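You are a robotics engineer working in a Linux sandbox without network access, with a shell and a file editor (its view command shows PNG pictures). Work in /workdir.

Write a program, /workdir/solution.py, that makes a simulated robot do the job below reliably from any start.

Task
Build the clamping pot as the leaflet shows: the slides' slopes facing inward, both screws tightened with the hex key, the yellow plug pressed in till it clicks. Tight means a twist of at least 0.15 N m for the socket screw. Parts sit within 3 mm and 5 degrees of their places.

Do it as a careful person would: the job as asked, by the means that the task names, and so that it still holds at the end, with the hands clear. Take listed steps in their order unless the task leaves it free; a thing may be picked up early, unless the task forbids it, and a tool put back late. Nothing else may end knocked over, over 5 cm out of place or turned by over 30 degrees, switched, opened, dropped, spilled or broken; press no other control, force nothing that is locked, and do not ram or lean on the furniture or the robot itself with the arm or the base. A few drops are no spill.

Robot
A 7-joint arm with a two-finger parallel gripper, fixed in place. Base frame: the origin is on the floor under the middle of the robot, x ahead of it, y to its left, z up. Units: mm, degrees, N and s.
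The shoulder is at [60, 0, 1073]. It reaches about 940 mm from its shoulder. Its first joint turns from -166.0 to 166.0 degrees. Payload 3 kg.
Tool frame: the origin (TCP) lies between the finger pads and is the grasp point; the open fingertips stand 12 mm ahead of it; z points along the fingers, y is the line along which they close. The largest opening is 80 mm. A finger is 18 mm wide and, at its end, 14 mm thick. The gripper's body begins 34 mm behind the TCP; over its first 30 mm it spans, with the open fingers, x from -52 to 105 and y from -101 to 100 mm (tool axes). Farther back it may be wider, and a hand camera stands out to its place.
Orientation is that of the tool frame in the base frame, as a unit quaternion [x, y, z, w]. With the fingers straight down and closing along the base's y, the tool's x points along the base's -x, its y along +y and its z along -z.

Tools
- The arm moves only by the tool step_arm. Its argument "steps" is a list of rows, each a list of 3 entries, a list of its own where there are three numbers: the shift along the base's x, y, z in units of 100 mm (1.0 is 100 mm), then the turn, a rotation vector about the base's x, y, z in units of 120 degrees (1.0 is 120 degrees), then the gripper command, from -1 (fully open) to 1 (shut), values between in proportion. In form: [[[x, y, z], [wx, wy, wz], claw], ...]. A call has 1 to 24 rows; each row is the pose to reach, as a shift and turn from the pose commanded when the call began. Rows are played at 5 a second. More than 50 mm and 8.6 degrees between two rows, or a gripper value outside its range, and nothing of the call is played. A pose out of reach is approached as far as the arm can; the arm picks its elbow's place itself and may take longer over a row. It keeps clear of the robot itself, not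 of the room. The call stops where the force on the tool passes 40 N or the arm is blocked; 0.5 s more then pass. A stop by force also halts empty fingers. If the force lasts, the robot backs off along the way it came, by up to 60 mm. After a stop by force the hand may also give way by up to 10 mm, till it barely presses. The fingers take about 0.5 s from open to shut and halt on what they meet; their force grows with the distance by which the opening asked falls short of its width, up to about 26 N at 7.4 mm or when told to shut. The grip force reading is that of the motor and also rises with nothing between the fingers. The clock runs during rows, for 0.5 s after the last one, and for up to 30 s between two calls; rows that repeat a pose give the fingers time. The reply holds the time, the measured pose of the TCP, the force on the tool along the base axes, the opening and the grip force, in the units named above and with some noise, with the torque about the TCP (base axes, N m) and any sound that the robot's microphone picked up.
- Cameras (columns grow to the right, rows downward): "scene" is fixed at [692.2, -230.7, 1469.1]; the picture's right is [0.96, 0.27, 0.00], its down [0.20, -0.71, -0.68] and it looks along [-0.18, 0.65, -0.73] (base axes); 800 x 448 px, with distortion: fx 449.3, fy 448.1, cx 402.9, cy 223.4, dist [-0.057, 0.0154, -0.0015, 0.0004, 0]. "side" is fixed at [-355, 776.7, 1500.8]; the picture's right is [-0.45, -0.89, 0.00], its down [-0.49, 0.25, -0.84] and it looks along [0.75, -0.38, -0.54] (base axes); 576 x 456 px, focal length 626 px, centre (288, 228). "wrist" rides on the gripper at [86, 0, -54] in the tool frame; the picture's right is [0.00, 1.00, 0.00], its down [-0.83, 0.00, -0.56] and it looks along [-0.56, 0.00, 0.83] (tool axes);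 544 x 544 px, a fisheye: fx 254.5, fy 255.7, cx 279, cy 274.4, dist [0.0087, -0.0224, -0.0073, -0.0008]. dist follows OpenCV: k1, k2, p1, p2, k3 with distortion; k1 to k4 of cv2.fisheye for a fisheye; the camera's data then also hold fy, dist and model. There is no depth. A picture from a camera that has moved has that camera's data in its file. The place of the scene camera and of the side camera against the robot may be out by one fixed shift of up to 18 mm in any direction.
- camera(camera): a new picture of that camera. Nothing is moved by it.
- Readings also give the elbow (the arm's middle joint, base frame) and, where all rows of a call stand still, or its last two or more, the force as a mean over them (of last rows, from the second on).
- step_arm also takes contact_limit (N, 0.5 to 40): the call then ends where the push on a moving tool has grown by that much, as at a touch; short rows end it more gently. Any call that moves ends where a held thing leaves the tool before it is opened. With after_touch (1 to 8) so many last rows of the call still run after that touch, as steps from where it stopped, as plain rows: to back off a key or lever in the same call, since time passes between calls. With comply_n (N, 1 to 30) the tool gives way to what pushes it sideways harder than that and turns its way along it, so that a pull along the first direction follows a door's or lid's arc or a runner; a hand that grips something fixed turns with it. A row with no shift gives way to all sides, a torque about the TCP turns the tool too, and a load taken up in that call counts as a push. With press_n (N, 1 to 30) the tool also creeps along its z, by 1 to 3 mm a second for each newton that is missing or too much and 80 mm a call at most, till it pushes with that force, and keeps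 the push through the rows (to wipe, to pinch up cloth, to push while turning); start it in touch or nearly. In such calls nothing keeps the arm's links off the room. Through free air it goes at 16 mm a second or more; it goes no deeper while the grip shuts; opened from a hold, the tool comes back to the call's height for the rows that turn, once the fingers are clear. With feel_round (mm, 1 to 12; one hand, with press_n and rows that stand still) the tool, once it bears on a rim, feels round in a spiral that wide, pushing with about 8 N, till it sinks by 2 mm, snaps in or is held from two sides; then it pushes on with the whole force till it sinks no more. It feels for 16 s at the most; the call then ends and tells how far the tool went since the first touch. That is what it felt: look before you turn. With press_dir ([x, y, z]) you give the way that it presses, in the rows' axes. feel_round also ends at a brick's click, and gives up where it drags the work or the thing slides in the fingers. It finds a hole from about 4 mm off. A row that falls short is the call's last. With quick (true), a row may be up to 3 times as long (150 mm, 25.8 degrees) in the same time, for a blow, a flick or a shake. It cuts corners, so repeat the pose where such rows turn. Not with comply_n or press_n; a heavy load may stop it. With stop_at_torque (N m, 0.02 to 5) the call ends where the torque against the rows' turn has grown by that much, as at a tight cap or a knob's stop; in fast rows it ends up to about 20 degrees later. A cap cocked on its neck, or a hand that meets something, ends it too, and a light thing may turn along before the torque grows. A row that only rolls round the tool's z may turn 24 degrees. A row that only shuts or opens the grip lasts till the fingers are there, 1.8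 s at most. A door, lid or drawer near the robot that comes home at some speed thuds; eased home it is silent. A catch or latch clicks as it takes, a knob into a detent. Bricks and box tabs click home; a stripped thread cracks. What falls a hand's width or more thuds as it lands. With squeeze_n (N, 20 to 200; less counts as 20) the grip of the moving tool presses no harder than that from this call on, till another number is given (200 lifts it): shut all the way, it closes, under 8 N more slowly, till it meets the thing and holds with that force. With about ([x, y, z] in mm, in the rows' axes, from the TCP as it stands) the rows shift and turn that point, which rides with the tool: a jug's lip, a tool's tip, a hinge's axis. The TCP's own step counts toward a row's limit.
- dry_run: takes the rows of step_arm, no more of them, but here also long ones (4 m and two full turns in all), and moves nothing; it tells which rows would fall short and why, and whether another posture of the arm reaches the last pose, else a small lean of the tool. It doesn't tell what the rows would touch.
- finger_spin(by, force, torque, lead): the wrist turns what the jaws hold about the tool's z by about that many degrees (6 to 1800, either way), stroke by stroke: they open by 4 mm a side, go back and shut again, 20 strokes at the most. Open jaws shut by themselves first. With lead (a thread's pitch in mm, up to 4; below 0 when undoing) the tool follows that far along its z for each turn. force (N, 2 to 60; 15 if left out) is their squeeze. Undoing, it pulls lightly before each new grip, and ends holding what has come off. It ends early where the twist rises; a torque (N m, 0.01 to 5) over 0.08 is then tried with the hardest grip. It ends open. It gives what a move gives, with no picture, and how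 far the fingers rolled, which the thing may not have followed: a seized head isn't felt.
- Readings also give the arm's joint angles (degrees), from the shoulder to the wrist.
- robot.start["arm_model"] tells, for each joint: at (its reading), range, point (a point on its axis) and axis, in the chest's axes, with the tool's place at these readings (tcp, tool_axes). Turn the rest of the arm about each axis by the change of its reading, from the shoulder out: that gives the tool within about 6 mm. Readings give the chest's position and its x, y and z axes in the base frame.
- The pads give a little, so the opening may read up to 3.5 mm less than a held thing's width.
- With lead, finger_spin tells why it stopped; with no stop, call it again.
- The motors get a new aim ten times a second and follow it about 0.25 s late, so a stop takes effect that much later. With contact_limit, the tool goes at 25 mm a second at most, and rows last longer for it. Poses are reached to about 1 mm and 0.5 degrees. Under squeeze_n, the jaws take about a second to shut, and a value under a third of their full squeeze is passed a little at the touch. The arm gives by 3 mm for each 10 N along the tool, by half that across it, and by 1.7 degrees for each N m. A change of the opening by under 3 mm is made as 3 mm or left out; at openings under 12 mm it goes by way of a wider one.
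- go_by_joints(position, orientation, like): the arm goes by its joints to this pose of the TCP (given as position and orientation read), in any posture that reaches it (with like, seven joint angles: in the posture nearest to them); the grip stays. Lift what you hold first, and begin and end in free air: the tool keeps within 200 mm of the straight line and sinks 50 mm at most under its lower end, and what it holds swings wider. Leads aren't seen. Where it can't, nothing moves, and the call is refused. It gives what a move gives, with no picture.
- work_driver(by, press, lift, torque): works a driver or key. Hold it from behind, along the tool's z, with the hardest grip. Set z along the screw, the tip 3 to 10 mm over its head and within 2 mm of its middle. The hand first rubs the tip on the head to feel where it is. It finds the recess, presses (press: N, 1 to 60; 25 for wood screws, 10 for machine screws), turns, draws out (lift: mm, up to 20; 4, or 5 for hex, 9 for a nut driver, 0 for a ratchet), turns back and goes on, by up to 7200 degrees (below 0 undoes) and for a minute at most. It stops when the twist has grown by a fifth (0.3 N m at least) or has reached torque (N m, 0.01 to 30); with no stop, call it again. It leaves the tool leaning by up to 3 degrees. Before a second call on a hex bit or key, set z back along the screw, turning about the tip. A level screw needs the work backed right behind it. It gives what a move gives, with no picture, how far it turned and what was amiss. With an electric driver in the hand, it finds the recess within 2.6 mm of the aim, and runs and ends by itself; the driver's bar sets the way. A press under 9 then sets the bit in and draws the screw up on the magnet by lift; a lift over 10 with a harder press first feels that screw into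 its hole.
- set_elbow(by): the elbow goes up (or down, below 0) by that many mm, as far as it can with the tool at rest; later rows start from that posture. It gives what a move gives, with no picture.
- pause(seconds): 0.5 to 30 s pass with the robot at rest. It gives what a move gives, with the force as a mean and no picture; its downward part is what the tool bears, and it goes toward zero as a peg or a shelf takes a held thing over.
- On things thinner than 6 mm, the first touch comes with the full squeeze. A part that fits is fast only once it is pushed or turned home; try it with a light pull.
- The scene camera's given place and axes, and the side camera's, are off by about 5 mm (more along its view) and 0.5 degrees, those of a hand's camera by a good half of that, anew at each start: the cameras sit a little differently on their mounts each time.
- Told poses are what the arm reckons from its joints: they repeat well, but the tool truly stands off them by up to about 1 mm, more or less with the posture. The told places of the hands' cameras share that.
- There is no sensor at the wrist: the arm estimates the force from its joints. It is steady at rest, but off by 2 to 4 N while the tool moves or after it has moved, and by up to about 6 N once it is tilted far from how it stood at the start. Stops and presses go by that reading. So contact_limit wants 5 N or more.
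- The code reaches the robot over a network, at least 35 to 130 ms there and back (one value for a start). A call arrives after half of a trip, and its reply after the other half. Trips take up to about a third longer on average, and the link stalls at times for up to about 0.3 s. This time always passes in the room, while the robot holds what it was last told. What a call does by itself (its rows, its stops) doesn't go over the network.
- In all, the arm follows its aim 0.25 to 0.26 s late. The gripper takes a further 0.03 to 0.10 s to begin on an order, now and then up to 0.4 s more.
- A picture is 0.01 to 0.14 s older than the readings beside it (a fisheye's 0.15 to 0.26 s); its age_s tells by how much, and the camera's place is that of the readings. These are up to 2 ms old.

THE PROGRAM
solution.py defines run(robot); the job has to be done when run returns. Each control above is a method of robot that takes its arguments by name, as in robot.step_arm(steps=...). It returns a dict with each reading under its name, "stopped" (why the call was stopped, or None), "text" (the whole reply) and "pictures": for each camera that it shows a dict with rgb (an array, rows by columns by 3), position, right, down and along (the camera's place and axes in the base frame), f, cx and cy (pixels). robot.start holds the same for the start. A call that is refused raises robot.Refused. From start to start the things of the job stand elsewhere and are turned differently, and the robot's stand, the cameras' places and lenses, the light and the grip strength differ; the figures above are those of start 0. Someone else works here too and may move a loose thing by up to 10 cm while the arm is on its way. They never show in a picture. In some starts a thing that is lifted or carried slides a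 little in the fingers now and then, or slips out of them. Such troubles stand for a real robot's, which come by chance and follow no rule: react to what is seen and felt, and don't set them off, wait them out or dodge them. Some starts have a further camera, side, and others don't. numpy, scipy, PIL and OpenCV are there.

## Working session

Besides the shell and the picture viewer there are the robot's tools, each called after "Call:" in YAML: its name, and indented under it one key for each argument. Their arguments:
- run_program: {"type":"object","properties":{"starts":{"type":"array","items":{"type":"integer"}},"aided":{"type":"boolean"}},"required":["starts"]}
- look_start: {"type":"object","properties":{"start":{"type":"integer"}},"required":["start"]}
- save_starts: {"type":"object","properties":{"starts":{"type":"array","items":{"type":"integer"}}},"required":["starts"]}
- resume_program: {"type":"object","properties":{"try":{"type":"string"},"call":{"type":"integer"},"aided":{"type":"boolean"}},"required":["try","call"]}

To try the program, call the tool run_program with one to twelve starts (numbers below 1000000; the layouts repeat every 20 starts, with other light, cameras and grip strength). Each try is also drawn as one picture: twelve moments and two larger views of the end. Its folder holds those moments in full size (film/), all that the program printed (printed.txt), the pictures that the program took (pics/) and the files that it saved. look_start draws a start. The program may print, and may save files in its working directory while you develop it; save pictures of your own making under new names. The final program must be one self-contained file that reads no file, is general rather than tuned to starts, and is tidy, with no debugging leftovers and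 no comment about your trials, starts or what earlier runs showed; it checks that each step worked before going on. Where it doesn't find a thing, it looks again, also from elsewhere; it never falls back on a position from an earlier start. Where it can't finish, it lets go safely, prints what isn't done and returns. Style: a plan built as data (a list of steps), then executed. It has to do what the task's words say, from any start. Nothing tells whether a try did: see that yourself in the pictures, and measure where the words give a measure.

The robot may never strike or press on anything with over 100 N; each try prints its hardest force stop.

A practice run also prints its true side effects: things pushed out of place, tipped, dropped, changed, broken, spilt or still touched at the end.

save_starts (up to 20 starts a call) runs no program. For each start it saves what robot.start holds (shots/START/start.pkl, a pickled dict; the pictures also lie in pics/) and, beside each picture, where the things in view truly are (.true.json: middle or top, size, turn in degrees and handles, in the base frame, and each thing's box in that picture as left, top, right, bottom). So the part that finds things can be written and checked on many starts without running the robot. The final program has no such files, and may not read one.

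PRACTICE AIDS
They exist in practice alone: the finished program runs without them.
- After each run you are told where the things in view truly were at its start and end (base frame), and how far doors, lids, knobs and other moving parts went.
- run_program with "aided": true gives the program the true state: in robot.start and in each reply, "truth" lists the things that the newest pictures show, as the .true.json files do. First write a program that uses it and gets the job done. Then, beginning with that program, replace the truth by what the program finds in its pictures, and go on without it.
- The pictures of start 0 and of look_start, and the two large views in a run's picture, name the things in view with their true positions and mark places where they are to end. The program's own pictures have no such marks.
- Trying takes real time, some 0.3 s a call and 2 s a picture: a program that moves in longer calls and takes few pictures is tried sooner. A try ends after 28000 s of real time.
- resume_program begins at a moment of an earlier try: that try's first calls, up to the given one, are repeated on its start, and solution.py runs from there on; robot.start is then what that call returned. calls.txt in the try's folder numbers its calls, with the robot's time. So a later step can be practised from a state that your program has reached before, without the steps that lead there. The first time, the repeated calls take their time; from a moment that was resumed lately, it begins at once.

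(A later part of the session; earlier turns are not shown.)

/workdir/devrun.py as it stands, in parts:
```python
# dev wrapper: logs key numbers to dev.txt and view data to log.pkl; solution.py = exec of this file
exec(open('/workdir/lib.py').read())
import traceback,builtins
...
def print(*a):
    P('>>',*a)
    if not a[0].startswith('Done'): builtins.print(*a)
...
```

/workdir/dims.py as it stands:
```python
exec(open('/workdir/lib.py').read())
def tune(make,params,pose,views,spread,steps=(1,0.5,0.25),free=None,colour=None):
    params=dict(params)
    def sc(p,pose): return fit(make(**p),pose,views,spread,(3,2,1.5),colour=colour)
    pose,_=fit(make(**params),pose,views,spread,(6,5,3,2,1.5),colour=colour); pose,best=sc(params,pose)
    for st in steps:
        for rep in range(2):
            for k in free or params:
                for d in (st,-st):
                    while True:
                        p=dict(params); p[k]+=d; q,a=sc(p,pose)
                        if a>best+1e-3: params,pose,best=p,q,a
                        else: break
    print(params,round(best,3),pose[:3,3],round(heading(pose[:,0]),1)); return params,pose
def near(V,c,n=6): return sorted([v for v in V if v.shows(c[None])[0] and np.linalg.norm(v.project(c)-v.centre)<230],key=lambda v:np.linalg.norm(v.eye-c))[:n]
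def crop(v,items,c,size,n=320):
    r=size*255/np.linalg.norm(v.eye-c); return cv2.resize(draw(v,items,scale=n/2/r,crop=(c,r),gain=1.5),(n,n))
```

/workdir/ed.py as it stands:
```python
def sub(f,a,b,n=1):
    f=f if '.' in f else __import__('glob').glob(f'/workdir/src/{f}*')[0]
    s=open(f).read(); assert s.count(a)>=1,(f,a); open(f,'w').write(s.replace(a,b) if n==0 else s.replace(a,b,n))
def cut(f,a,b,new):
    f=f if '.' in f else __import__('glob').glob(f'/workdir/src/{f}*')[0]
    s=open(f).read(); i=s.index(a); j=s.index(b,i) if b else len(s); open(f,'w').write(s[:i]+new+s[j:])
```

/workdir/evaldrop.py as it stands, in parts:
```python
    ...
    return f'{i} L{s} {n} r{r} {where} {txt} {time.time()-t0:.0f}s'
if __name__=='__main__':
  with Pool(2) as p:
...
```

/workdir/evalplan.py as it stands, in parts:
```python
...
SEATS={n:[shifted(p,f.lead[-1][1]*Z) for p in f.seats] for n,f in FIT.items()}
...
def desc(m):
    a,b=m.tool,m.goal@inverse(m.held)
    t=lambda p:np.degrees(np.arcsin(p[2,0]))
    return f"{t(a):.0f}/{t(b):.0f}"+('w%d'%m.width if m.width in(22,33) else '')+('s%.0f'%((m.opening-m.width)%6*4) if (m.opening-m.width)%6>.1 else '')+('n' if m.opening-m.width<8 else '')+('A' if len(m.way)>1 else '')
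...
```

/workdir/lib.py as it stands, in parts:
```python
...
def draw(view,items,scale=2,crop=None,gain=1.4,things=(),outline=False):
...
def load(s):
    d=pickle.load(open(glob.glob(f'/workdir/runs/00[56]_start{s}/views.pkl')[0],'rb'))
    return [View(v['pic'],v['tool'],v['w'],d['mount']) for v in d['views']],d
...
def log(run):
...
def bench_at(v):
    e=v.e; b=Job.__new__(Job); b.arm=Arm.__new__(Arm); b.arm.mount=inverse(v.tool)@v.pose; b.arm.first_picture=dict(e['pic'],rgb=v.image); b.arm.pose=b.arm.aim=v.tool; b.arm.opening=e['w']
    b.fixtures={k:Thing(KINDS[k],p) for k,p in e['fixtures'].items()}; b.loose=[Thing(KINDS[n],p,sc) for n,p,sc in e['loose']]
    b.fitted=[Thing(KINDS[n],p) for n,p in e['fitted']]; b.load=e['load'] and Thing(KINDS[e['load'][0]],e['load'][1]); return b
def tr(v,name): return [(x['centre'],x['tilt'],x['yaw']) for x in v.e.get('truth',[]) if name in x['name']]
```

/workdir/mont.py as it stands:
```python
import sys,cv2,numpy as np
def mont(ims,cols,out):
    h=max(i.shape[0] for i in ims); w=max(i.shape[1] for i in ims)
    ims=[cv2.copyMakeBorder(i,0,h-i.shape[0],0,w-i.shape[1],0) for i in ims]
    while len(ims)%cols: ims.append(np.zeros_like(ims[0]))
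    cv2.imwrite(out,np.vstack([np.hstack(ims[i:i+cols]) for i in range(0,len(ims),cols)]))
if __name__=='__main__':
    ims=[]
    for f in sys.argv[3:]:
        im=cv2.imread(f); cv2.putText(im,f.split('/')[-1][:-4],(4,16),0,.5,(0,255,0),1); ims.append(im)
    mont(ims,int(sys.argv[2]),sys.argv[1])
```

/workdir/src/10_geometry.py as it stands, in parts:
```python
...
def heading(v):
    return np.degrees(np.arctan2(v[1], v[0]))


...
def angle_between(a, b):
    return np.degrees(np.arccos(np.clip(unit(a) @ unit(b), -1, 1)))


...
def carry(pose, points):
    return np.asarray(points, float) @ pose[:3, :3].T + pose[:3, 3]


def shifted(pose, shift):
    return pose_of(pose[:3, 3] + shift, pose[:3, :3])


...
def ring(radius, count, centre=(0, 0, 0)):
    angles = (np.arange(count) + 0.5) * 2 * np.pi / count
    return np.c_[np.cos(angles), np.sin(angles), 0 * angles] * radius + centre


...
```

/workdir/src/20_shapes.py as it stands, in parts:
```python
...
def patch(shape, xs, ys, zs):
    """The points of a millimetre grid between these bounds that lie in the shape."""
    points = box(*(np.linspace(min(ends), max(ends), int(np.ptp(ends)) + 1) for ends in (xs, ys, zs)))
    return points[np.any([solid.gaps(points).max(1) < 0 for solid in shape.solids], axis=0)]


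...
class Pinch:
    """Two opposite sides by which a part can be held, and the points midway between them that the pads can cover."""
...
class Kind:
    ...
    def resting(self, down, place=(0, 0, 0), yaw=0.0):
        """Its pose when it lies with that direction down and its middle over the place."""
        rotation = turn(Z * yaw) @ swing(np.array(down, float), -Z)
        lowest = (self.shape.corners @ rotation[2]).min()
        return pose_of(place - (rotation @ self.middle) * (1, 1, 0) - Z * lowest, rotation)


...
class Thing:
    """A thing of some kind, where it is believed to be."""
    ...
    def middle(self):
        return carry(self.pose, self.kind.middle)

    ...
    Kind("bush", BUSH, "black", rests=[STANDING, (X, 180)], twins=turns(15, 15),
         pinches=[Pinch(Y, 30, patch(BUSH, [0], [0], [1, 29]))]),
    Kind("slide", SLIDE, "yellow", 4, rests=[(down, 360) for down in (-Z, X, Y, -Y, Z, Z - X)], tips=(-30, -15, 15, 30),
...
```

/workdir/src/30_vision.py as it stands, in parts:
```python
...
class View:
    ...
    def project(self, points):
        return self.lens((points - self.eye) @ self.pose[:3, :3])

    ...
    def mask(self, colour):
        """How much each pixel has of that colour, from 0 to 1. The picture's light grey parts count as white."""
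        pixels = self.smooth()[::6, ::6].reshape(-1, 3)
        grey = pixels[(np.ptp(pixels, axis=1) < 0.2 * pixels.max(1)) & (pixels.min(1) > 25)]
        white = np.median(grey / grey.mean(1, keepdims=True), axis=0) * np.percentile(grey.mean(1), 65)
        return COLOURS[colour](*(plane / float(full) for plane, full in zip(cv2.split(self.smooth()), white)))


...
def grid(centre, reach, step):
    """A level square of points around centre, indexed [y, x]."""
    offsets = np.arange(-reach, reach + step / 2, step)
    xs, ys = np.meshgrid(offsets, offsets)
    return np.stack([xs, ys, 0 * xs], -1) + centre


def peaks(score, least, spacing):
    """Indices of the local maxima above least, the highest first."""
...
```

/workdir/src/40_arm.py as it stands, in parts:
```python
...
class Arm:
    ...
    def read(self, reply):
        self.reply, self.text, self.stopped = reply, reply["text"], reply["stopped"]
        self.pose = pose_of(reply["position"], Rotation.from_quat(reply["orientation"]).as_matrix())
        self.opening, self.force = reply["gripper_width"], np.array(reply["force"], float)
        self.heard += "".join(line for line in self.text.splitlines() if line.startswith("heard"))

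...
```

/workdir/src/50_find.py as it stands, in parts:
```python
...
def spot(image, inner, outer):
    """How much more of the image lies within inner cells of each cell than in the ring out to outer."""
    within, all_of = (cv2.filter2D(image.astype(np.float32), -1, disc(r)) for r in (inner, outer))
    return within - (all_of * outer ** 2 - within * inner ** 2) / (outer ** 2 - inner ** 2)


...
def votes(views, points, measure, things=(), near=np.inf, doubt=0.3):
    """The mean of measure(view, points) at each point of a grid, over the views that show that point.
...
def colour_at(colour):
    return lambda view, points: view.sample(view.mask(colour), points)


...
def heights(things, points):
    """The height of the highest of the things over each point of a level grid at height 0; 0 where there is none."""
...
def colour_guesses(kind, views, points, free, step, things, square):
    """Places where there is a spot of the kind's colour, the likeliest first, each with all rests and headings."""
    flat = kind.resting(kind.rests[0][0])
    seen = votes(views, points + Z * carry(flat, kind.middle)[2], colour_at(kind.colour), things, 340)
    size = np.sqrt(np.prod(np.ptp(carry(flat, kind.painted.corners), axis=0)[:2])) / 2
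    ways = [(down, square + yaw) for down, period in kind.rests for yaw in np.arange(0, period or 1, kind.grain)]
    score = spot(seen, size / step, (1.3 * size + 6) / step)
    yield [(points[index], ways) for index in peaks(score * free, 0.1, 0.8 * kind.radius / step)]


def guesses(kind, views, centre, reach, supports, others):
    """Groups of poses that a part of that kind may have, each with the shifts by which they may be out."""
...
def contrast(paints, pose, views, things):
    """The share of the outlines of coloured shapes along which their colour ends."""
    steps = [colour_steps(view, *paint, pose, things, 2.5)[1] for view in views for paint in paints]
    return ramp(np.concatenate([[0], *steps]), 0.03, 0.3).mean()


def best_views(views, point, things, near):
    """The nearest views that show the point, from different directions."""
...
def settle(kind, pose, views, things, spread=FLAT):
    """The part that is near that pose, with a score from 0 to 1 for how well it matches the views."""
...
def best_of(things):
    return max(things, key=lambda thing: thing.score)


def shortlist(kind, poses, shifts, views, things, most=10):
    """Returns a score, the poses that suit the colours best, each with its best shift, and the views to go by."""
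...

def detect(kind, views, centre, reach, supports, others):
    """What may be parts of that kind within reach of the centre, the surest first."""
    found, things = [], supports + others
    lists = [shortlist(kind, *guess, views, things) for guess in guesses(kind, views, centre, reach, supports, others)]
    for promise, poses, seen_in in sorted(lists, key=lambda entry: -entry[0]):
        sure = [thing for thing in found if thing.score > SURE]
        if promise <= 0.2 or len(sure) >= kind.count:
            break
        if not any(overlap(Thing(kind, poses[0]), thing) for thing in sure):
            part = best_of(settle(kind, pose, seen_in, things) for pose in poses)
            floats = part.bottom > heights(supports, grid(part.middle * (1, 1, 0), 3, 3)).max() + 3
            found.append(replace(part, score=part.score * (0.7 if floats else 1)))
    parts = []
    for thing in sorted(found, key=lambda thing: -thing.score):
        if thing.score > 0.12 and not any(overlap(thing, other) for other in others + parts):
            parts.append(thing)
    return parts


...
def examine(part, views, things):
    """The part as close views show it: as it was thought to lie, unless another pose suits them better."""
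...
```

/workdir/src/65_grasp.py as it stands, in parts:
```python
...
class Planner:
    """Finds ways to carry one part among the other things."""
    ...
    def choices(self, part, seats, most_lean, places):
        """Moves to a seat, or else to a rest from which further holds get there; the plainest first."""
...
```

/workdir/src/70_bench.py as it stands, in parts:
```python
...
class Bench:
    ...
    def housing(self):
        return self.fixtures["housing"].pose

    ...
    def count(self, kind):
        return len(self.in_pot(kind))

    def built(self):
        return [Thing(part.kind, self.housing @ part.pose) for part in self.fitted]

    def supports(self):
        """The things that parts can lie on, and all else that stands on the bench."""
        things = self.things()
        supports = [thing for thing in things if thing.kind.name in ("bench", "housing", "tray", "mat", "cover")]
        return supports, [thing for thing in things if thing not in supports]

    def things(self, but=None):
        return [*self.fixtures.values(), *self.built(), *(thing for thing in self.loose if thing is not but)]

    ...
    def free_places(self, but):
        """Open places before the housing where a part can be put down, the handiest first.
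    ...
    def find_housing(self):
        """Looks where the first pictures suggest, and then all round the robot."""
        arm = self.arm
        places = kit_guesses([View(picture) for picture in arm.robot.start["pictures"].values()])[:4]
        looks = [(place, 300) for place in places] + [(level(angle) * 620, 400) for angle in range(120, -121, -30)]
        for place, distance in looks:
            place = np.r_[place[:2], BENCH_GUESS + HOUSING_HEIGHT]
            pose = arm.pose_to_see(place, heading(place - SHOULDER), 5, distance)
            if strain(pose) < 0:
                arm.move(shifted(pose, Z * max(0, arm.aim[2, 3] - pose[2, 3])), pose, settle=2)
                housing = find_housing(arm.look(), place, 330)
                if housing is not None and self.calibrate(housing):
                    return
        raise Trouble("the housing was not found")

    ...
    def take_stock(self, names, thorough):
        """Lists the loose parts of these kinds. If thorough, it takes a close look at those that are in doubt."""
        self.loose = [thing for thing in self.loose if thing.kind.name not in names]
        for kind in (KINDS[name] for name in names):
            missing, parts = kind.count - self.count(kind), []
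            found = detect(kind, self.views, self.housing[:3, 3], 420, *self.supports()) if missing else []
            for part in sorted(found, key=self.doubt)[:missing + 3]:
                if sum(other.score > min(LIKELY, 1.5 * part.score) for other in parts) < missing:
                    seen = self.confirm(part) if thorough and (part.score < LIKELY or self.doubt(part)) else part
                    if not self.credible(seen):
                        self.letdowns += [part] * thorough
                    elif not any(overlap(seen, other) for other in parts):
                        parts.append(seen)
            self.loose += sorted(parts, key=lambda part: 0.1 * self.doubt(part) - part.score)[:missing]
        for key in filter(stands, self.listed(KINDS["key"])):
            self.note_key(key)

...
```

View /tmp/b.png

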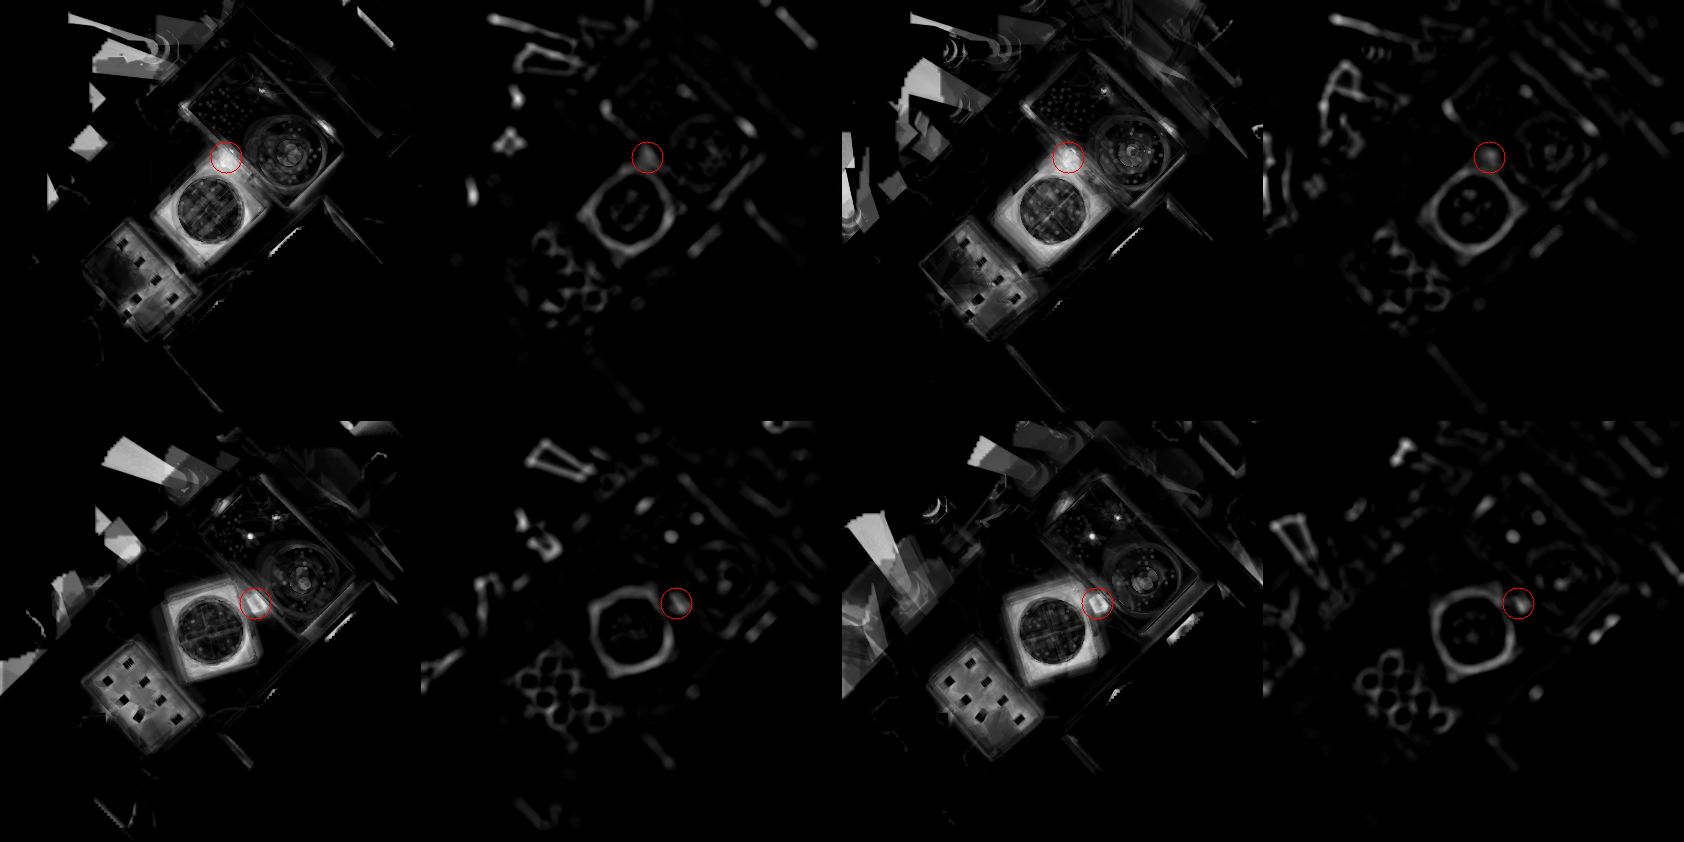

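```bash
cd /workdir; ls runs | tr '\n' ' ' | fold -w 220; cat > evalrank.py <<'E'
exec(open('/workdir/lib.py').read())
from multiprocessing import Pool
cv2.setNumThreads(1)
def surveys(V):
    out=[];cur=[]
    for i,e in enumerate(V.raw):
        if 'survey' in e['tag'] or 'calibrate' in e['tag'] or 'scan' in e['tag']:
            if 'confirm' not in e['tag'] and 'find_housing/survey' not in e['tag'][:20]:
                if cur and cur[-1]!=i-1: out.append(cur); cur=[]
                cur.append(i)
    if cur: out.append(cur)
    return [s for s in out if s[-1]+1<len(V.raw)]
def truths(V,s):
    T={}
    for i in s:
        for x in V.raw[i]['truth']:
            if not any(np.linalg.norm(np.subtract(x['centre'],y['centre']))<3 for y in T.get(x['name'],[])): T.setdefault(x['name'],[]).append(x)
    return [x for l in T.values() for x in l]
def one(run):
    V=log(run); out=[]
    for n,s in enumerate(surveys(V)[:3]):
        views=[V[i] for i in s]; b=bench_at(V[s[-1]+1]); T=truths(V,s); L=b.loose; H=b.housing[:3,3]
        for name in ('bush','screw','slide','spring','plug'):
            k=KINDS[name]
            tt=[np.array(x['centre']) for x in T if name in x['name'] and np.linalg.norm((x['centre']-H)[:2])<420 and not any(np.linalg.norm(x['centre']-t.middle)<10 for t in b.built())]
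            if not tt or b.count(k)==k.count: continue
            order=TALL_PARTS+SMALL_PARTS
            b.loose=[t for t in L if order.index(t.kind.name)<order.index(name)]
            sup,oth=b.supports(); things=sup+oth; step=4 if k.radius>22 else 2
            pts=grid(np.r_[H[:2],0],420,step); crowd,pts[...,2]=heights(oth,pts),heights(sup,pts); free=crowd<=pts[...,2]
            flat=k.resting(k.rests[0][0]); seen=votes(views,pts+Z*carry(flat,k.middle)[2],colour_at(k.colour),things,340)
            size=np.sqrt(np.prod(np.ptp(carry(flat,k.painted.corners),axis=0)[:2]))/2
            R=[]
            for pw in (1,2,3,4):
                sc=spot(seen**pw,size/step,(1.3*size+6)/step); pk=peaks(sc*free,0.02,0.8*k.radius/step)[:60]
                R.append([next(((i,round(float(sc[p]),2)) for i,p in enumerate(pk) if np.linalg.norm((pts[p]-t)[:2])<0.5*k.radius+5),(99,0)) for t in tt])
            out.append((run,n,name,R))
        for i in s: V.raw[i].pop('view',None)
    return out
if __name__=='__main__':
    runs=sorted(r.split('/')[-2] for r in glob.glob('/workdir/runs/0[23][0-9]_*/log.pkl') if r.split('/')[-2][:3] in sys.argv[1].split(','))
    with Pool(2) as p: res=[x for l in p.imap(one,runs) for x in l]
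    pickle.dump(res,open('/tmp/rank.pkl','wb'))
E
time python3 evalrank.py 033,030
```

```text
002_start3 003_start3 004_start6 005_start0 005_start1 005_start2 005_start3 005_start4 005_start5 005_start6 005_start7 005_start8 005_start9 006_start10 006_start11 006_start12 006_start13 006_start14 006_start15 006_s
tart16 006_start17 006_start18 006_start19 007_start14 008_start14 009_start14 010_start14 011_start14 012_start14 013_start14 014_start14 015_start20 015_start21 015_start22 015_start23 015_start24 015_start25 015_start
26 015_start27 015_start28 015_start29 016_start30 016_start31 016_start32 016_start33 016_start34 016_start35 016_start36 016_start37 016_start38 016_start39 017_start41 017_start43 017_start44 017_start45 017_start47 0
17_start52 017_start56 017_start57 017_start58 018_start54 019_start60 019_start61 019_start62 019_start63 019_start64 019_start65 020_start61 021_start66 021_start67 021_start68 021_start69 021_start70 021_start71 021_s
tart72 021_start73 021_start74 021_start75 022_start76 022_start77 022_start78 022_start79 022_start80 022_start81 022_start82 022_start83 022_start84 022_start85 022_start86 022_start87 023_start81 024_start107 024_star
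t110 024_start118 024_start88 024_start89 024_start90 024_start91 024_start92 024_start93 024_start94 024_start95 024_start98 025_start110 026_start110 027_start100 027_start101 027_start102 027_start103 027_start104 027
_start105 027_start106 027_start108 027_start109 027_start96 027_start97 027_start99 028_start111 028_start112 028_start113 028_start114 028_start115 028_start116 028_start117 028_start119 028_start120 028_start121 028_s
tart122 028_start129 029_start123 029_start124 029_start125 029_start126 029_start127 029_start128 029_start130 029_start131 029_start132 029_start133 029_start134 029_start138 030_start135 030_start136 030_start137 030_
start139 030_start140 030_start141 030_start142 030_start143 030_start144 030_start145 030_start146 030_start154 031_start103 032_start147 032_start148 032_start149 032_start150 032_start151 032_start152 032_start153 032
_start155 032_start156 032_start157 032_start158 032_start174 033_start159 033_start160 033_start161 033_start162 033_start163 033_start164 033_start165 033_start166 033_start167 033_start168 033_start169 033_start170 
real	0m51.570s
user	1m38.583s
sys	0m0.875s
```

```bash
cd /workdir; python3 evalrank.py 033,030,028,027,024,022; cat > /tmp/r.py <<'E'
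import pickle,numpy as np
res=pickle.load(open('/tmp/rank.pkl','rb'))
slots={'bush':6,'screw':8,'slide':12,'spring':12,'plug':6}
for name in slots:
    rows=[r for r in res if r[2]==name]
    print(name,len(rows))
    for j,pw in enumerate((1,2,3,4)):
        rk=np.array([x for r in rows for x in r[3][j]])
        print('  pw',pw,'n',len(rk),'missed',(rk[:,0]>=slots[name]).sum(),'mean rank %.2f'%np.minimum(rk[:,0],20).mean(),'score pct',np.percentile(rk[rk[:,0]<99,1],[0,2,10,50]).round(2))
for r in res:
    if any(x[0]>=slots[r[2]]-2 for R in r[3] for x in R): 
        bad=[i for i in range(len(r[3][0])) if any(R[i][0]>=slots[r[2]]-2 for R in r[3])]
        print(r[:3],[[R[i] for R in r[3]] for i in bad])
E
python3 /tmp/r.py
```

```text
bush 78
  pw 1 n 81 missed 5 mean rank 1.47 score pct [0.11 0.14 0.35 0.39]
  pw 2 n 81 missed 4 mean rank 0.93 score pct [0.06 0.09 0.43 0.51]
  pw 3 n 81 missed 4 mean rank 1.01 score pct [0.02 0.05 0.4  0.53]
  pw 4 n 81 missed 5 mean rank 1.02 score pct [0.02 0.04 0.35 0.52]
screw 119
  pw 1 n 239 missed 8 mean rank 1.23 score pct [0.16 0.32 0.4  0.43]
  pw 2 n 239 missed 8 mean rank 1.85 score pct [0.09 0.22 0.29 0.34]
  pw 3 n 239 missed 12 mean rank 2.61 score pct [0.05 0.14 0.21 0.26]
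  pw 4 n 239 missed 19 mean rank 3.07 score pct [0.02 0.09 0.16 0.21]
slide 98
  pw 1 n 353 missed 0 mean rank 1.42 score pct [0.28 0.51 0.57 0.62]
  pw 2 n 353 missed 0 mean rank 1.43 score pct [0.15 0.58 0.62 0.71]
  pw 3 n 353 missed 0 mean rank 1.43 score pct [0.07 0.53 0.6  0.71]
  pw 4 n 353 missed 0 mean rank 1.44 score pct [0.03 0.49 0.57 0.69]
spring 103
  pw 1 n 407 missed 0 mean rank 1.49 score pct [0.59 0.61 0.63 0.65]
  pw 2 n 407 missed 0 mean rank 1.49 score pct [0.59 0.64 0.68 0.71]
  pw 3 n 407 missed 0 mean rank 1.49 score pct [0.55 0.61 0.66 0.71]
  pw 4 n 407 missed 0 mean rank 1.49 score pct [0.5  0.58 0.63 0.69]
plug 124
  pw 1 n 127 missed 0 mean rank 0.13 score pct [0.3  0.31 0.69 0.75]
  pw 2 n 127 missed 0 mean rank 0.13 score pct [0.15 0.25 0.73 0.79]
  pw 3 n 127 missed 0 mean rank 0.13 score pct [0.07 0.17 0.7  0.76]
  pw 4 n 127 missed 0 mean rank 0.13 score pct [0.03 0.12 0.64 0.72]
('022_start76', 1, 'screw') [[(1, 0.39), (3, 0.26), (6, 0.18), (10, 0.14)]]
('022_start76', 2, 'screw') [[(1, 0.4), (1, 0.29), (4, 0.21), (7, 0.16)]]
('022_start80', 0, 'screw') [[(1, 0.4), (2, 0.28), (3, 0.21), (6, 0.16)]]
('022_start86', 0, 'screw') [[(1, 0.37), (3, 0.27), (5, 0.19), (10, 0.14)]]
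('024_start107', 2, 'screw') [[(2, 0.41), (3, 0.3), (7, 0.23), (7, 0.19)]]
('024_start118', 1, 'screw') [[(1, 0.39), (2, 0.29), (6, 0.2), (7, 0.15)]]
('024_start88', 0, 'screw') [[(1, 0.43), (1, 0.31), (3, 0.23), (6, 0.18)], [(2, 0.38), (3, 0.27), (8, 0.18), (10, 0.13)]]
('024_start92', 1, 'screw') [[(2, 0.4), (0, 0.31), (7, 0.23), (8, 0.17)], [(1, 0.4), (1, 0.31), (6, 0.23), (6, 0.18)]]
('024_start92', 2, 'screw') [[(9, 0.33), (4, 0.3), (1, 0.26), (1, 0.23)]]
('024_start93', 1, 'screw') [[(1, 0.36), (5, 0.25), (7, 0.19), (8, 0.14)]]
('024_start93', 2, 'screw') [[(1, 0.41), (3, 0.29), (5, 0.21), (7, 0.17)]]
('024_start94', 0, 'bush') [[(13, 0.19), (11, 0.16), (14, 0.1), (14, 0.06)], [(25, 0.14), (21, 0.09), (22, 0.05), (23, 0.02)], [(25, 0.14), (21, 0.09), (22, 0.05), (23, 0.02)]]
('024_start94', 0, 'screw') [[(5, 0.28), (21, 0.15), (29, 0.08), (32, 0.04)], [(15, 0.23), (32, 0.11), (42, 0.05), (48, 0.02)], [(32, 0.16), (40, 0.09), (47, 0.05), (49, 0.02)], [(99, 0), (99, 0), (99, 0), (99, 0)], [(32, 0.16), (40, 0.09), (47, 0.05), (49, 0.02)], [(99, 0), (99, 0), (99, 0), (99, 0)], [(32, 0.16), (40, 0.09), (47, 0.05), (49, 0.02)], [(99, 0), (99, 0), (99, 0), (99, 0)]]
('024_start94', 0, 'plug') [[(5, 0.3), (5, 0.15), (5, 0.07), (5, 0.03)], [(4, 0.31), (4, 0.25), (4, 0.17), (4, 0.12)], [(4, 0.31), (4, 0.25), (4, 0.17), (4, 0.12)], [(4, 0.31), (4, 0.25), (4, 0.17), (4, 0.12)]]
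('027_start100', 0, 'bush') [[(42, 0.11), (42, 0.06), (44, 0.02), (99, 0)], [(3, 0.3), (2, 0.28), (5, 0.21), (8, 0.14)]]
('027_start100', 0, 'screw') [[(3, 0.4), (3, 0.32), (2, 0.25), (6, 0.2)]]
('027_start96', 1, 'screw') [[(2, 0.43), (3, 0.31), (5, 0.23), (6, 0.17)]]
('027_start99', 1, 'screw') [[(1, 0.44), (1, 0.33), (4, 0.24), (6, 0.19)]]
('028_start114', 1, 'screw') [[(1, 0.4), (5, 0.27), (11, 0.19), (14, 0.14)], [(0, 0.42), (2, 0.29), (6, 0.21), (9, 0.16)]]
('033_start161', 1, 'bush') [[(9, 0.21), (2, 0.24), (2, 0.23), (0, 0.23)]]
('033_start162', 0, 'screw') [[(1, 0.39), (2, 0.26), (6, 0.17), (8, 0.12)]]
('033_start164', 1, 'screw') [[(0, 0.41), (1, 0.3), (7, 0.22), (10, 0.17)], [(1, 0.38), (4, 0.28), (10, 0.2), (11, 0.16)]]
('033_start168', 0, 'screw') [[(1, 0.4), (2, 0.29), (4, 0.2), (7, 0.15)]]
('033_start168', 1, 'bush') [[(5, 0.24), (0, 0.26), (1, 0.23), (1, 0.19)]]
('033_start168', 1, 'screw') [[(1, 0.41), (1, 0.3), (3, 0.22), (6, 0.17)]]
('033_start168', 2, 'screw') [[(1, 0.38), (5, 0.25), (9, 0.16), (14, 0.11)]]
('033_start169', 1, 'screw') [[(2, 0.4), (4, 0.28), (7, 0.21), (7, 0.16)]]
```

```bash
cd /workdir; python3 - <<'E'
s=open('evalrank.py').read()
s=s.replace("seen=votes(views,pts+Z*carry(flat,k.middle)[2],colour_at(k.colour),things,340)","S={d:votes(views,pts+Z*carry(flat,k.middle)[2],colour_at(k.colour),things,340,d) for d in (0.3,1,2)}")
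s=s.replace("for pw in (1,2,3,4):\n","for pw,d in OPT:\n                seen=S[d]\n")
s=s.replace("def surveys","OPT=((1,.3),(1,1),(1,2),(1.5,1),(2,1),(2,2))\ndef surveys")
s=s.replace("('bush','screw','slide','spring','plug')","('bush','screw','slide')")
open('evalrank.py','w').write(s)
s=open('/tmp/r.py').read()
s=s.replace("(1,2,3,4)","((1,.3),(1,1),(1,2),(1.5,1),(2,1),(2,2))").replace(",'spring':12,'plug':6","").replace("'rb'))","'rb')); res=[r for r in res if r[0]!='024_start94']",1)
open('/tmp/r.py','w').write(s)
E
python3 evalrank.py 033,030,028,027,024,022; python3 /tmp/r.py
```

```text
bush 76
  pw (1, 0.3) n 77 missed 2 mean rank 0.86 score pct [0.11 0.23 0.36 0.39]
  pw (1, 1) n 77 missed 2 mean rank 0.38 score pct [0.11 0.22 0.34 0.37]
  pw (1, 2) n 77 missed 1 mean rank 0.32 score pct [0.11 0.21 0.32 0.35]
  pw (1.5, 1) n 77 missed 1 mean rank 0.29 score pct [0.08 0.24 0.4  0.43]
  pw (2, 1) n 77 missed 1 mean rank 0.26 score pct [0.05 0.23 0.41 0.46]
  pw (2, 2) n 77 missed 1 mean rank 0.26 score pct [0.05 0.21 0.35 0.4 ]
screw 116
  pw (1, 0.3) n 227 missed 1 mean rank 0.67 score pct [0.33 0.38 0.4  0.43]
  pw (1, 1) n 227 missed 0 mean rank 0.51 score pct [0.31 0.34 0.37 0.4 ]
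  pw (1, 2) n 227 missed 0 mean rank 0.50 score pct [0.28 0.3  0.33 0.37]
  pw (1.5, 1) n 227 missed 0 mean rank 0.62 score pct [0.26 0.28 0.31 0.35]
  pw (2, 1) n 227 missed 0 mean rank 1.07 score pct [0.21 0.23 0.25 0.3 ]
  pw (2, 2) n 227 missed 0 mean rank 1.22 score pct [0.16 0.18 0.2  0.25]
slide 95
  pw (1, 0.3) n 343 missed 0 mean rank 1.43 score pct [0.28 0.52 0.57 0.62]
  pw (1, 1) n 343 missed 0 mean rank 1.43 score pct [0.27 0.49 0.53 0.59]
  pw (1, 2) n 343 missed 0 mean rank 1.43 score pct [0.25 0.44 0.48 0.54]
  pw (1.5, 1) n 343 missed 0 mean rank 1.43 score pct [0.2  0.51 0.55 0.62]
  pw (2, 1) n 343 missed 0 mean rank 1.43 score pct [0.14 0.48 0.53 0.62]
  pw (2, 2) n 343 missed 0 mean rank 1.43 score pct [0.12 0.39 0.43 0.52]
('024_start92', 2, 'screw') [[(9, 0.33), (3, 0.31), (2, 0.28), (3, 0.28), (2, 0.26), (2, 0.22)]]
('024_start93', 1, 'screw') [[(1, 0.36), (1, 0.33), (1, 0.29), (1, 0.26), (6, 0.21), (6, 0.16)]]
('027_start100', 0, 'bush') [[(42, 0.11), (40, 0.11), (36, 0.11), (39, 0.08), (37, 0.05), (32, 0.05)]]
('027_start101', 0, 'screw') [[(2, 0.4), (1, 0.35), (1, 0.29), (2, 0.27), (3, 0.22), (6, 0.16)]]
('033_start161', 1, 'bush') [[(9, 0.21), (7, 0.2), (5, 0.2), (2, 0.23), (0, 0.23), (0, 0.21)]]
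('033_start168', 1, 'bush') [[(5, 0.24), (0, 0.23), (0, 0.22), (0, 0.25), (0, 0.24), (0, 0.22)]]
```

```bash
cd /workdir; cp -r src src_032; python3 - <<'E'
from ed import *
sub('20','''pinches=[Pinch(Y, 30, patch(BUSH, [0], [0], [1, 29]))]),''','''pinches=[Pinch(Y, 30, patch(BUSH, [0], [0], [1, 29])), Pinch(Z, 30, ring(12.8, 72, (0, 0, 15)))]),''')
sub('50','''colour_at(kind.colour), things, 340)
    size''','''colour_at(kind.colour), things, 340, 1)
    size''')
sub('50','score = spot(seen, size / step,','score = spot(seen ** 1.5, size / step,')
sub('50','''def detect(kind, views, centre, reach, supports, others):
    """What may be parts of that kind within reach of the centre, the surest first."""''','''def detect(kind, views, centre, reach, supports, others, leaning=False):
    """What may be parts of that kind within reach of the centre, the surest first; with leaning, at any slant."""''')
sub('50','''            found.append(replace(part, score=part.score * (0.7 if floats else 1)))''','''            part.score *= 0.7 if floats else 1
            found.append(examine(part, seen_in, things) if leaning and kind.colour else part)''')
sub('70','''            found = detect(kind, self.views, self.housing[:3, 3], 420, *self.supports()) if missing else []''','''            found = detect(kind, self.views, self.housing[:3, 3], 420, *self.supports(), thorough) if missing else []''')
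E
cat > /tmp/a.py <<'E'
exec(open('/workdir/evalplan.py').read().split("if __name__")[0])
k=KINDS['bush']
for run,c,spans in (('033_start161',np.array([603,290,770.]),((25,42),(42,63),(63,89),(92,120))),('033_start168',np.array([635,470,755.]),((29,47),(47,68),(75,101),(107,134)))):
  V=log(run)
  for lo,hi in spans:
    views=V[lo:hi]
    b=bench_at(V[hi]); b.loose=[t for t in b.loose if t.kind is not k]
    for leaning in (False,True):
        t0=time.time(); found=detect(k,views,b.housing[:3,3],420,*b.supports(),leaning)
        print(run,lo,leaning,[(t.middle.round().tolist(),round(t.score,2),round(angle_between(t.pose[:3,2],Z))) for t in found],'%.1fs'%(time.time()-t0))
    if found:
        part=found[0]; t0=time.time()
        ms=list(itertools.islice(Planner(b.things()).choices(part,[b.housing@s for s in SEATS['bush']],45,b.free_places(None)[:2]),3))
        print('    ',[('seat ' if m.settled is None else f'>{Thing(k,m.settled).rest} ')+desc(m)+' c%.1f'%m.cost+(' END' if abs(m.held[1,2])>.7 else '')+str(carry(m.held,k.middle).round()) for m in ms],'%.0fs'%(time.time()-t0))
E
python3 /tmp/a.py
```

```text
033_start161 25 False [] 1.4s
033_start161 25 True [([603.0, 290.0, 770.0], np.float64(0.31), 124)] 4.7s
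     ['seat -26/30 c2.9[-3.  0. 16.]', 'seat -26/30 c2.9[-3.  0. 16.]', 'seat -26/30 c2.9[-3.  0. 16.]'] 1s
033_start161 42 False [] 1.3s
033_start161 42 True [([603.0, 290.0, 771.0], np.float64(0.44), 122)] 4.0s
     ['seat -28/30 c2.7[-3.  0. 15.]', 'seat -28/30 c2.7[-3.  0. 15.]', 'seat -28/30 c2.7[-3.  0. 15.]'] 0s
033_start161 63 False [([602.0, 277.0, 754.0], np.float64(0.15), 89)] 1.2s
033_start161 63 True [([603.0, 290.0, 771.0], np.float64(0.45), 124)] 5.2s
     ['seat -26/30 c2.7[-3.  0. 15.]', 'seat -26/30 c2.7[-3.  0. 15.]', 'seat -26/30 c2.7[-3.  0. 15.]'] 0s
033_start161 92 False [] 1.4s
033_start161 92 True [([603.0, 290.0, 770.0], np.float64(0.38), 55)] 5.4s
     ['seat -25/30 c2.8[-6.  0. 13.]', 'seat -25/30 c2.8[-6.  0. 13.]', 'seat -25/30 c2.8[-6.  0. 13.]'] 0s
033_start168 29 False [] 1.1s
033_start168 29 True [] 4.0s
033_start168 47 False [([635.0, 469.0, 755.0], np.float64(0.45), 90)] 1.3s
033_start168 47 True [([635.0, 469.0, 755.0], np.float64(0.45), 90), ([613.0, 560.0, 777.0], np.float64(0.13), 58)] 5.6s
     ['>1 -0/0 c0.7 END[ 9.  0. 10.]', '>1 -0/0 c0.7 END[ 9.  0. 10.]', '>1 -0/-0 c0.8 END[ 9.  0. 10.]'] 4s
033_start168 75 False [([630.0, 454.0, 755.0], np.float64(0.12), 91)] 1.0s
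033_start168 75 True [([630.0, 454.0, 755.0], np.float64(0.12), 91)] 1.9s
     ['>1 1/-0 c0.8[ 2. -0.  8.]', '>1 1/-0 c0.9[ 2. -0.  8.]', '>1 1/-0 c0.9[ 2. -0.  8.]'] 7s
033_start168 107 False [([601.0, 581.0, 767.0], np.float64(0.15), 90)] 1.6s
033_start168 107 True [([601.0, 581.0, 767.0], np.float64(0.15), 90)] 6.0s
     ['>1 -10/-10 c1.2[ 9. -0.  2.]', '>1 -10/-10 c1.2[ 9. -0.  2.]', '>1 -10/-10 c1.2[ 9. -0.  2.]'] 5s
```

```bash
cd /workdir; cat > /tmp/a.py <<'E'
exec(open('/workdir/lib.py').read())
V=log('033_start168')
k=KINDS['bush']; ims=[]
for (lo,hi),c in (((29,47),np.array([635,470,755.])),((107,134),np.array([623,450,755.]))):
    views=V[lo:hi]
    b=bench_at(V[hi]); b.loose=[t for t in b.loose if t.kind is not k]
    sup,oth=b.supports(); things=sup+oth
    for poses,shifts in guesses(k,views,b.housing[:3,3],420,sup,oth):
        pr,ps,vs=shortlist(k,poses,shifts,views,things)
        part=best_of(settle(k,p,vs,things) for p in ps) if len(vs)>1 else None
        if part:
            t0=time.time(); e=examine(part,vs,things)
            print('  ',poses[0][:3,3].round(),len(vs),'%.2f'%pr,part.middle.round(),'%.2f'%part.score,'->',e.middle.round(),'%.2f'%e.score,'lean %.0f'%angle_between(e.pose[:3,2],Z),'%.1fs'%(time.time()-t0))
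    print(tr(views[3],'bush'))
    vs=best_views(views,c+9*Z,things,370)
    e=[t for t in bench_at(V[72 if lo<50 else 172]).loose if t.kind is k] or [Thing(k,p) for n,p,s in V.raw[171]['loose'] if n=='bush'] or [Thing(k,p) for n,p,s in V.raw[71]['loose'] if n=='bush']
    row=[]
    for v in vs:
        im=cv2.resize(draw(v,[],scale=3,crop=(c,50),gain=1.8),(240,240))
        m=v.mask('black'); p=v.project(c).astype(int)
        mm=cv2.copyMakeBorder((m*255).astype(np.uint8),50,50,50,50,0)[p[1]:p[1]+100,p[0]:p[0]+100]
        mm=cv2.cvtColor(cv2.resize(mm,(240,240)),cv2.COLOR_GRAY2BGR) if mm.size else im*0
        row.append(np.vstack([im,mm]))
    ims.append(np.hstack(row+[row[0]*0]*(4-len(row))))
cv2.imwrite('/tmp/b.png',np.vstack(ims))
E
python3 /tmp/a.py
```

```text
   [641. 477. 741.] 4 0.33 [642. 474. 755.] 0.11 -> [642. 474. 755.] 0.11 lean 91 0.9s
   [589. 585. 753.] 4 0.23 [595. 590. 767.] 0.06 -> [595. 590. 767.] 0.06 lean 90 1.0s
   [389. 363. 741.] 4 0.14 [391. 353. 755.] 0.10 -> [391. 353. 755.] 0.10 lean 90 0.9s
   [381. 683. 752.] 4 0.18 [380. 683. 767.] 0.01 -> [380. 683. 767.] 0.01 lean 90 1.0s
   [615. 547. 753.] 4 0.22 [611. 548. 767.] 0.03 -> [611. 548. 767.] 0.03 lean 90 1.0s
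   [471. 479. 753.] 4 0.23 [472. 477. 767.] 0.02 -> [472. 477. 767.] 0.02 lean 90 0.8s
[([635.0, 470.0, 755.0], 90, 154.0)]
   [631. 457. 741.] 4 0.33 [632. 456. 755.] 0.10 -> [632. 456. 755.] 0.10 lean 90 0.8s
   [605. 579. 753.] 4 0.28 [601. 581. 767.] 0.15 -> [601. 581. 767.] 0.15 lean 90 0.8s
   [471. 485. 753.] 4 0.22 [469. 493. 767.] 0.04 -> [469. 493. 767.] 0.04 lean 90 0.9s
   [381. 683. 752.] 4 0.20 [378. 686. 767.] 0.02 -> [378. 686. 767.] 0.02 lean 90 1.0s
   [513. 601. 753.] 4 0.20 [518. 606. 767.] 0.03 -> [518. 606. 767.] 0.03 lean 90 0.9s
   [559. 597. 753.] 4 0.18 [567. 593. 767.] 0.03 -> [567. 593. 767.] 0.03 lean 90 0.9s
[([623.0, 450.0, 755.0], 90, 140.0)]
```

View /tmp/b.png

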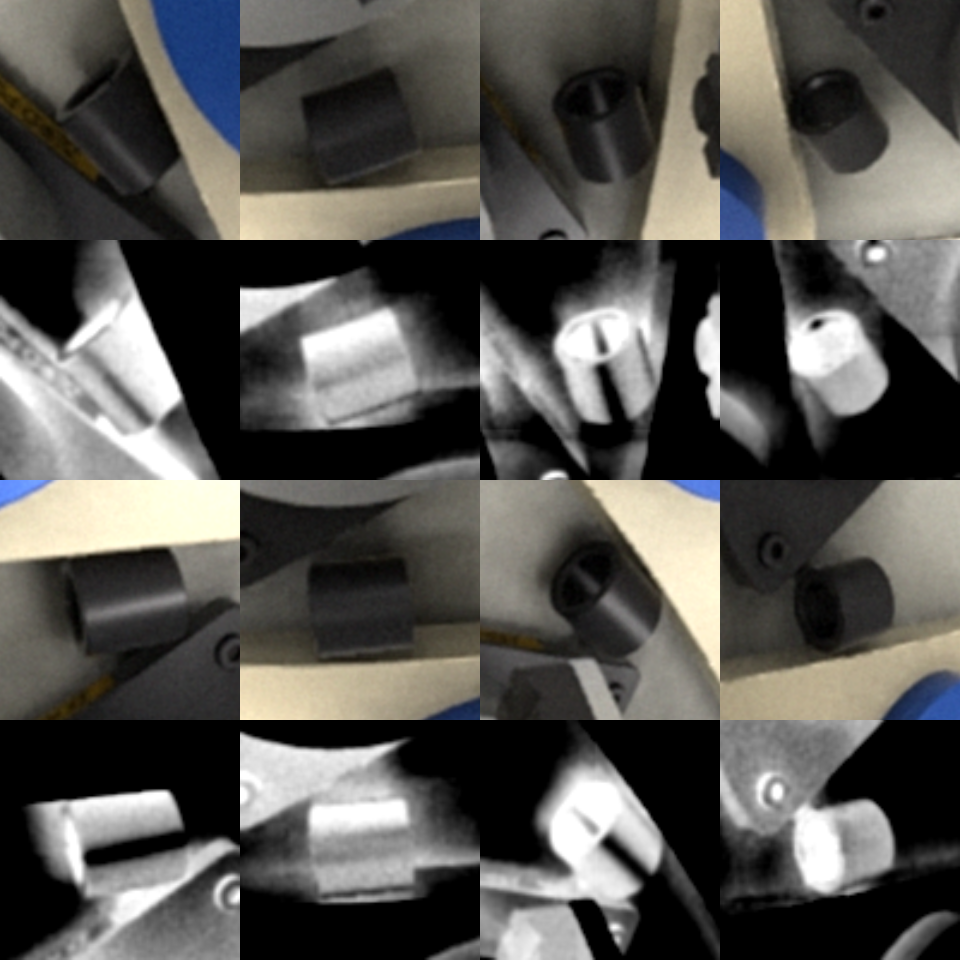

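```bash
cd /workdir; cat > /tmp/a.py <<'E'
exec(open('/workdir/lib.py').read())
V=log('033_start168')
k=KINDS['bush']; ims=[]
for (lo,hi),c in (((29,47),np.array([635,470,755.])),((107,134),np.array([623,450,755.])),((75,101),np.array([623,450,755.])),((47,68),np.array([635,470,755.]))):
    views=V[lo:hi]
    b=bench_at(V[hi]); b.loose=[t for t in b.loose if t.kind is not k]
    sup,oth=b.supports(); things=sup+oth
    for poses,shifts in list(guesses(k,views,b.housing[:3,3],420,sup,oth))[:4]:
        pr,ps,vs=shortlist(k,poses,shifts,views,things)
        part=best_of(settle(k,p,vs,things) for p in ps) if len(vs)>1 else None
        if part:
            t0=time.time(); R=[]
            for s in ring(7,6):
                pose,agree=fit(k.shape,shifted(part.pose,s),vs,FLAT,(7,4,3.5,2,1.5),things)
                R.append(Thing(k,pose,agree*contrast([(k.painted,'black')],pose,vs,things)))
            e=best_of(R); e2=best_of(settle(k,shifted(part.pose,s),vs,things) for s in ring(7,6))
            print('  ',poses[0][:3,3].round(),len(vs),'%.2f'%pr,part.middle.round(),'%.2f'%part.score,'-> edges',e.middle.round(),'%.2f'%e.score,'colour',e2.middle.round(),'%.2f'%e2.score,'%.1fs'%(time.time()-t0))
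    print(tr(views[3],'bush'))
E
python3 /tmp/a.py
```

```text
   [641. 477. 741.] 4 0.33 [642. 474. 755.] 0.11 -> edges [637. 470. 755.] 0.13 colour [637. 469. 755.] 0.15 0.6s
   [589. 585. 753.] 4 0.23 [595. 590. 767.] 0.06 -> edges [594. 586. 767.] 0.05 colour [592. 591. 767.] 0.05 0.7s
   [389. 363. 741.] 4 0.14 [391. 353. 755.] 0.10 -> edges [391. 354. 755.] 0.10 colour [391. 354. 756.] 0.10 0.6s
   [381. 683. 752.] 4 0.18 [380. 683. 767.] 0.01 -> edges [386. 679. 767.] 0.01 colour [386. 679. 767.] 0.01 0.7s
[([635.0, 470.0, 755.0], 90, 154.0)]
   [631. 457. 741.] 4 0.33 [632. 456. 755.] 0.10 -> edges [625. 450. 755.] 0.12 colour [627. 450. 755.] 0.09 0.6s
   [605. 579. 753.] 4 0.28 [601. 581. 767.] 0.15 -> edges [600. 581. 767.] 0.15 colour [601. 581. 767.] 0.15 0.6s
   [471. 485. 753.] 4 0.22 [469. 493. 767.] 0.04 -> edges [477. 496. 767.] 0.04 colour [477. 496. 767.] 0.04 0.6s
   [381. 683. 752.] 4 0.20 [378. 686. 767.] 0.02 -> edges [384. 683. 767.] 0.02 colour [382. 682. 767.] 0.02 0.6s
[([623.0, 450.0, 755.0], 90, 140.0)]
   [631. 459. 741.] 4 0.23 [630. 454. 755.] 0.12 -> edges [625. 449. 754.] 0.12 colour [626. 449. 754.] 0.11 0.6s
   [617. 545. 753.] 4 0.20 [613. 539. 767.] 0.02 -> edges [613. 531. 767.] 0.02 colour [613. 532. 767.] 0.03 0.6s
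   [597. 581. 753.] 4 0.19 [588. 590. 767.] 0.01 -> edges [594. 586. 767.] 0.02 colour [584. 589. 767.] 0.03 0.6s
[([623.0, 450.0, 755.0], 90, 140.0)]
   [637. 473. 741.] 4 0.35 [635. 469. 755.] 0.45 -> edges [637. 468. 755.] 0.34 colour [635. 469. 755.] 0.46 0.6s
   [605. 577. 753.] 4 0.24 [593. 584. 767.] 0.04 -> edges [591. 575. 767.] 0.03 colour [590. 574. 767.] 0.06 0.6s
   [535. 603. 753.] 4 0.23 [537. 601. 768.] 0.04 -> edges [543. 599. 768.] 0.04 colour [541. 599. 768.] 0.04 0.6s
   [617. 545. 753.] 4 0.21 [614. 547. 767.] 0.03 -> edges [609. 541. 767.] 0.02 colour [612. 541. 767.] 0.03 0.6s
[([635.0, 470.0, 755.0], 90, 154.0)]
```

```bash
cd /workdir; cat > /tmp/a.py <<'E'
exec(open('/workdir/lib.py').read())
V=log('033_start168')
k=KINDS['bush']; ims=[]
for (lo,hi),ref in (((29,47),74),((107,134),208),((75,101),208),((47,68),74)):
    views=V[lo:hi]
    b=bench_at(V[hi]); b.loose=[t for t in b.loose if t.kind is not k]
    sup,oth=b.supports(); things=sup+oth
    P=[p for r in range(ref-4,ref+4) if r<len(V.raw) for n,p,s in V.raw[r]['loose'] if n=='bush']
    if not P: P=[k.resting(X,(623,449.5,740.5),0)]; P=[max((k.resting(X,(623,449.5,740.5),y) for y in range(0,180,3)),key=lambda p:contrast([(BUSH,'black')],p,V[208:211],things))]
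    t=Thing(k,P[-1]); vs=best_views(views,t.middle+9*Z,things,370)
    pose,agree=fit(BUSH,t.pose,vs,FLAT,(2,1.5),things)
    print(t.middle.round(),'yaw %.0f'%heading(t.pose[:,2]),'agree %.2f contrast %.2f'%(agree,contrast([(BUSH,'black')],pose,vs,things)),'settle %.2f'%settle(k,t.pose,vs,things).score,[int(np.linalg.norm(v.eye-t.middle)) for v in vs])
    poses,shifts=next(guesses(k,views,b.housing[:3,3],420,sup,oth)); pr,ps,vs=shortlist(k,poses,shifts,views,things)
    print('   short',[(Thing(k,p).middle.round().tolist(),round(heading(p[:,2])),round(p[2,2],1)) for p in ps],[int(np.linalg.norm(v.eye-t.middle)) for v in vs])
    ims.append(np.hstack([cv2.resize(draw(v,[(BUSH,pose)],scale=3,crop=(t.middle,50),gain=1.8,things=things),(260,260)) for v in vs]))
cv2.imwrite('/tmp/b.png',np.vstack(ims))
E
python3 /tmp/a.py
```

```text
[634. 469. 755.] yaw 62 agree 0.47 contrast 0.71 settle 0.40 [184, 195, 221, 235]
   short [([642.0, 474.0, 755.0], 124, np.float64(0.0)), ([642.0, 476.0, 755.0], -45, np.float64(0.0))] [184, 195, 221, 247]
[624. 449. 756.] yaw 50 agree 0.54 contrast 0.67 settle 0.37 [182, 197, 222, 241]
   short [([634.0, 457.0, 755.0], 124, np.float64(0.0)), ([632.0, 457.0, 755.0], -45, np.float64(0.0))] [182, 197, 222, 226]
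[624. 449. 756.] yaw 50 agree 0.49 contrast 0.53 settle 0.26 [182, 192, 225, 232]
   short [([631.0, 456.0, 755.0], 124, np.float64(0.0)), ([631.0, 456.0, 755.0], -46, np.float64(0.0))] [182, 192, 237, 225]
[634. 469. 755.] yaw 62 agree 0.61 contrast 0.73 settle 0.45 [169, 184, 214, 260]
   short [([636.0, 469.0, 755.0], 68, np.float64(0.0)), ([641.0, 473.0, 755.0], -45, np.float64(0.0))] [169, 184, 214, 260]
```

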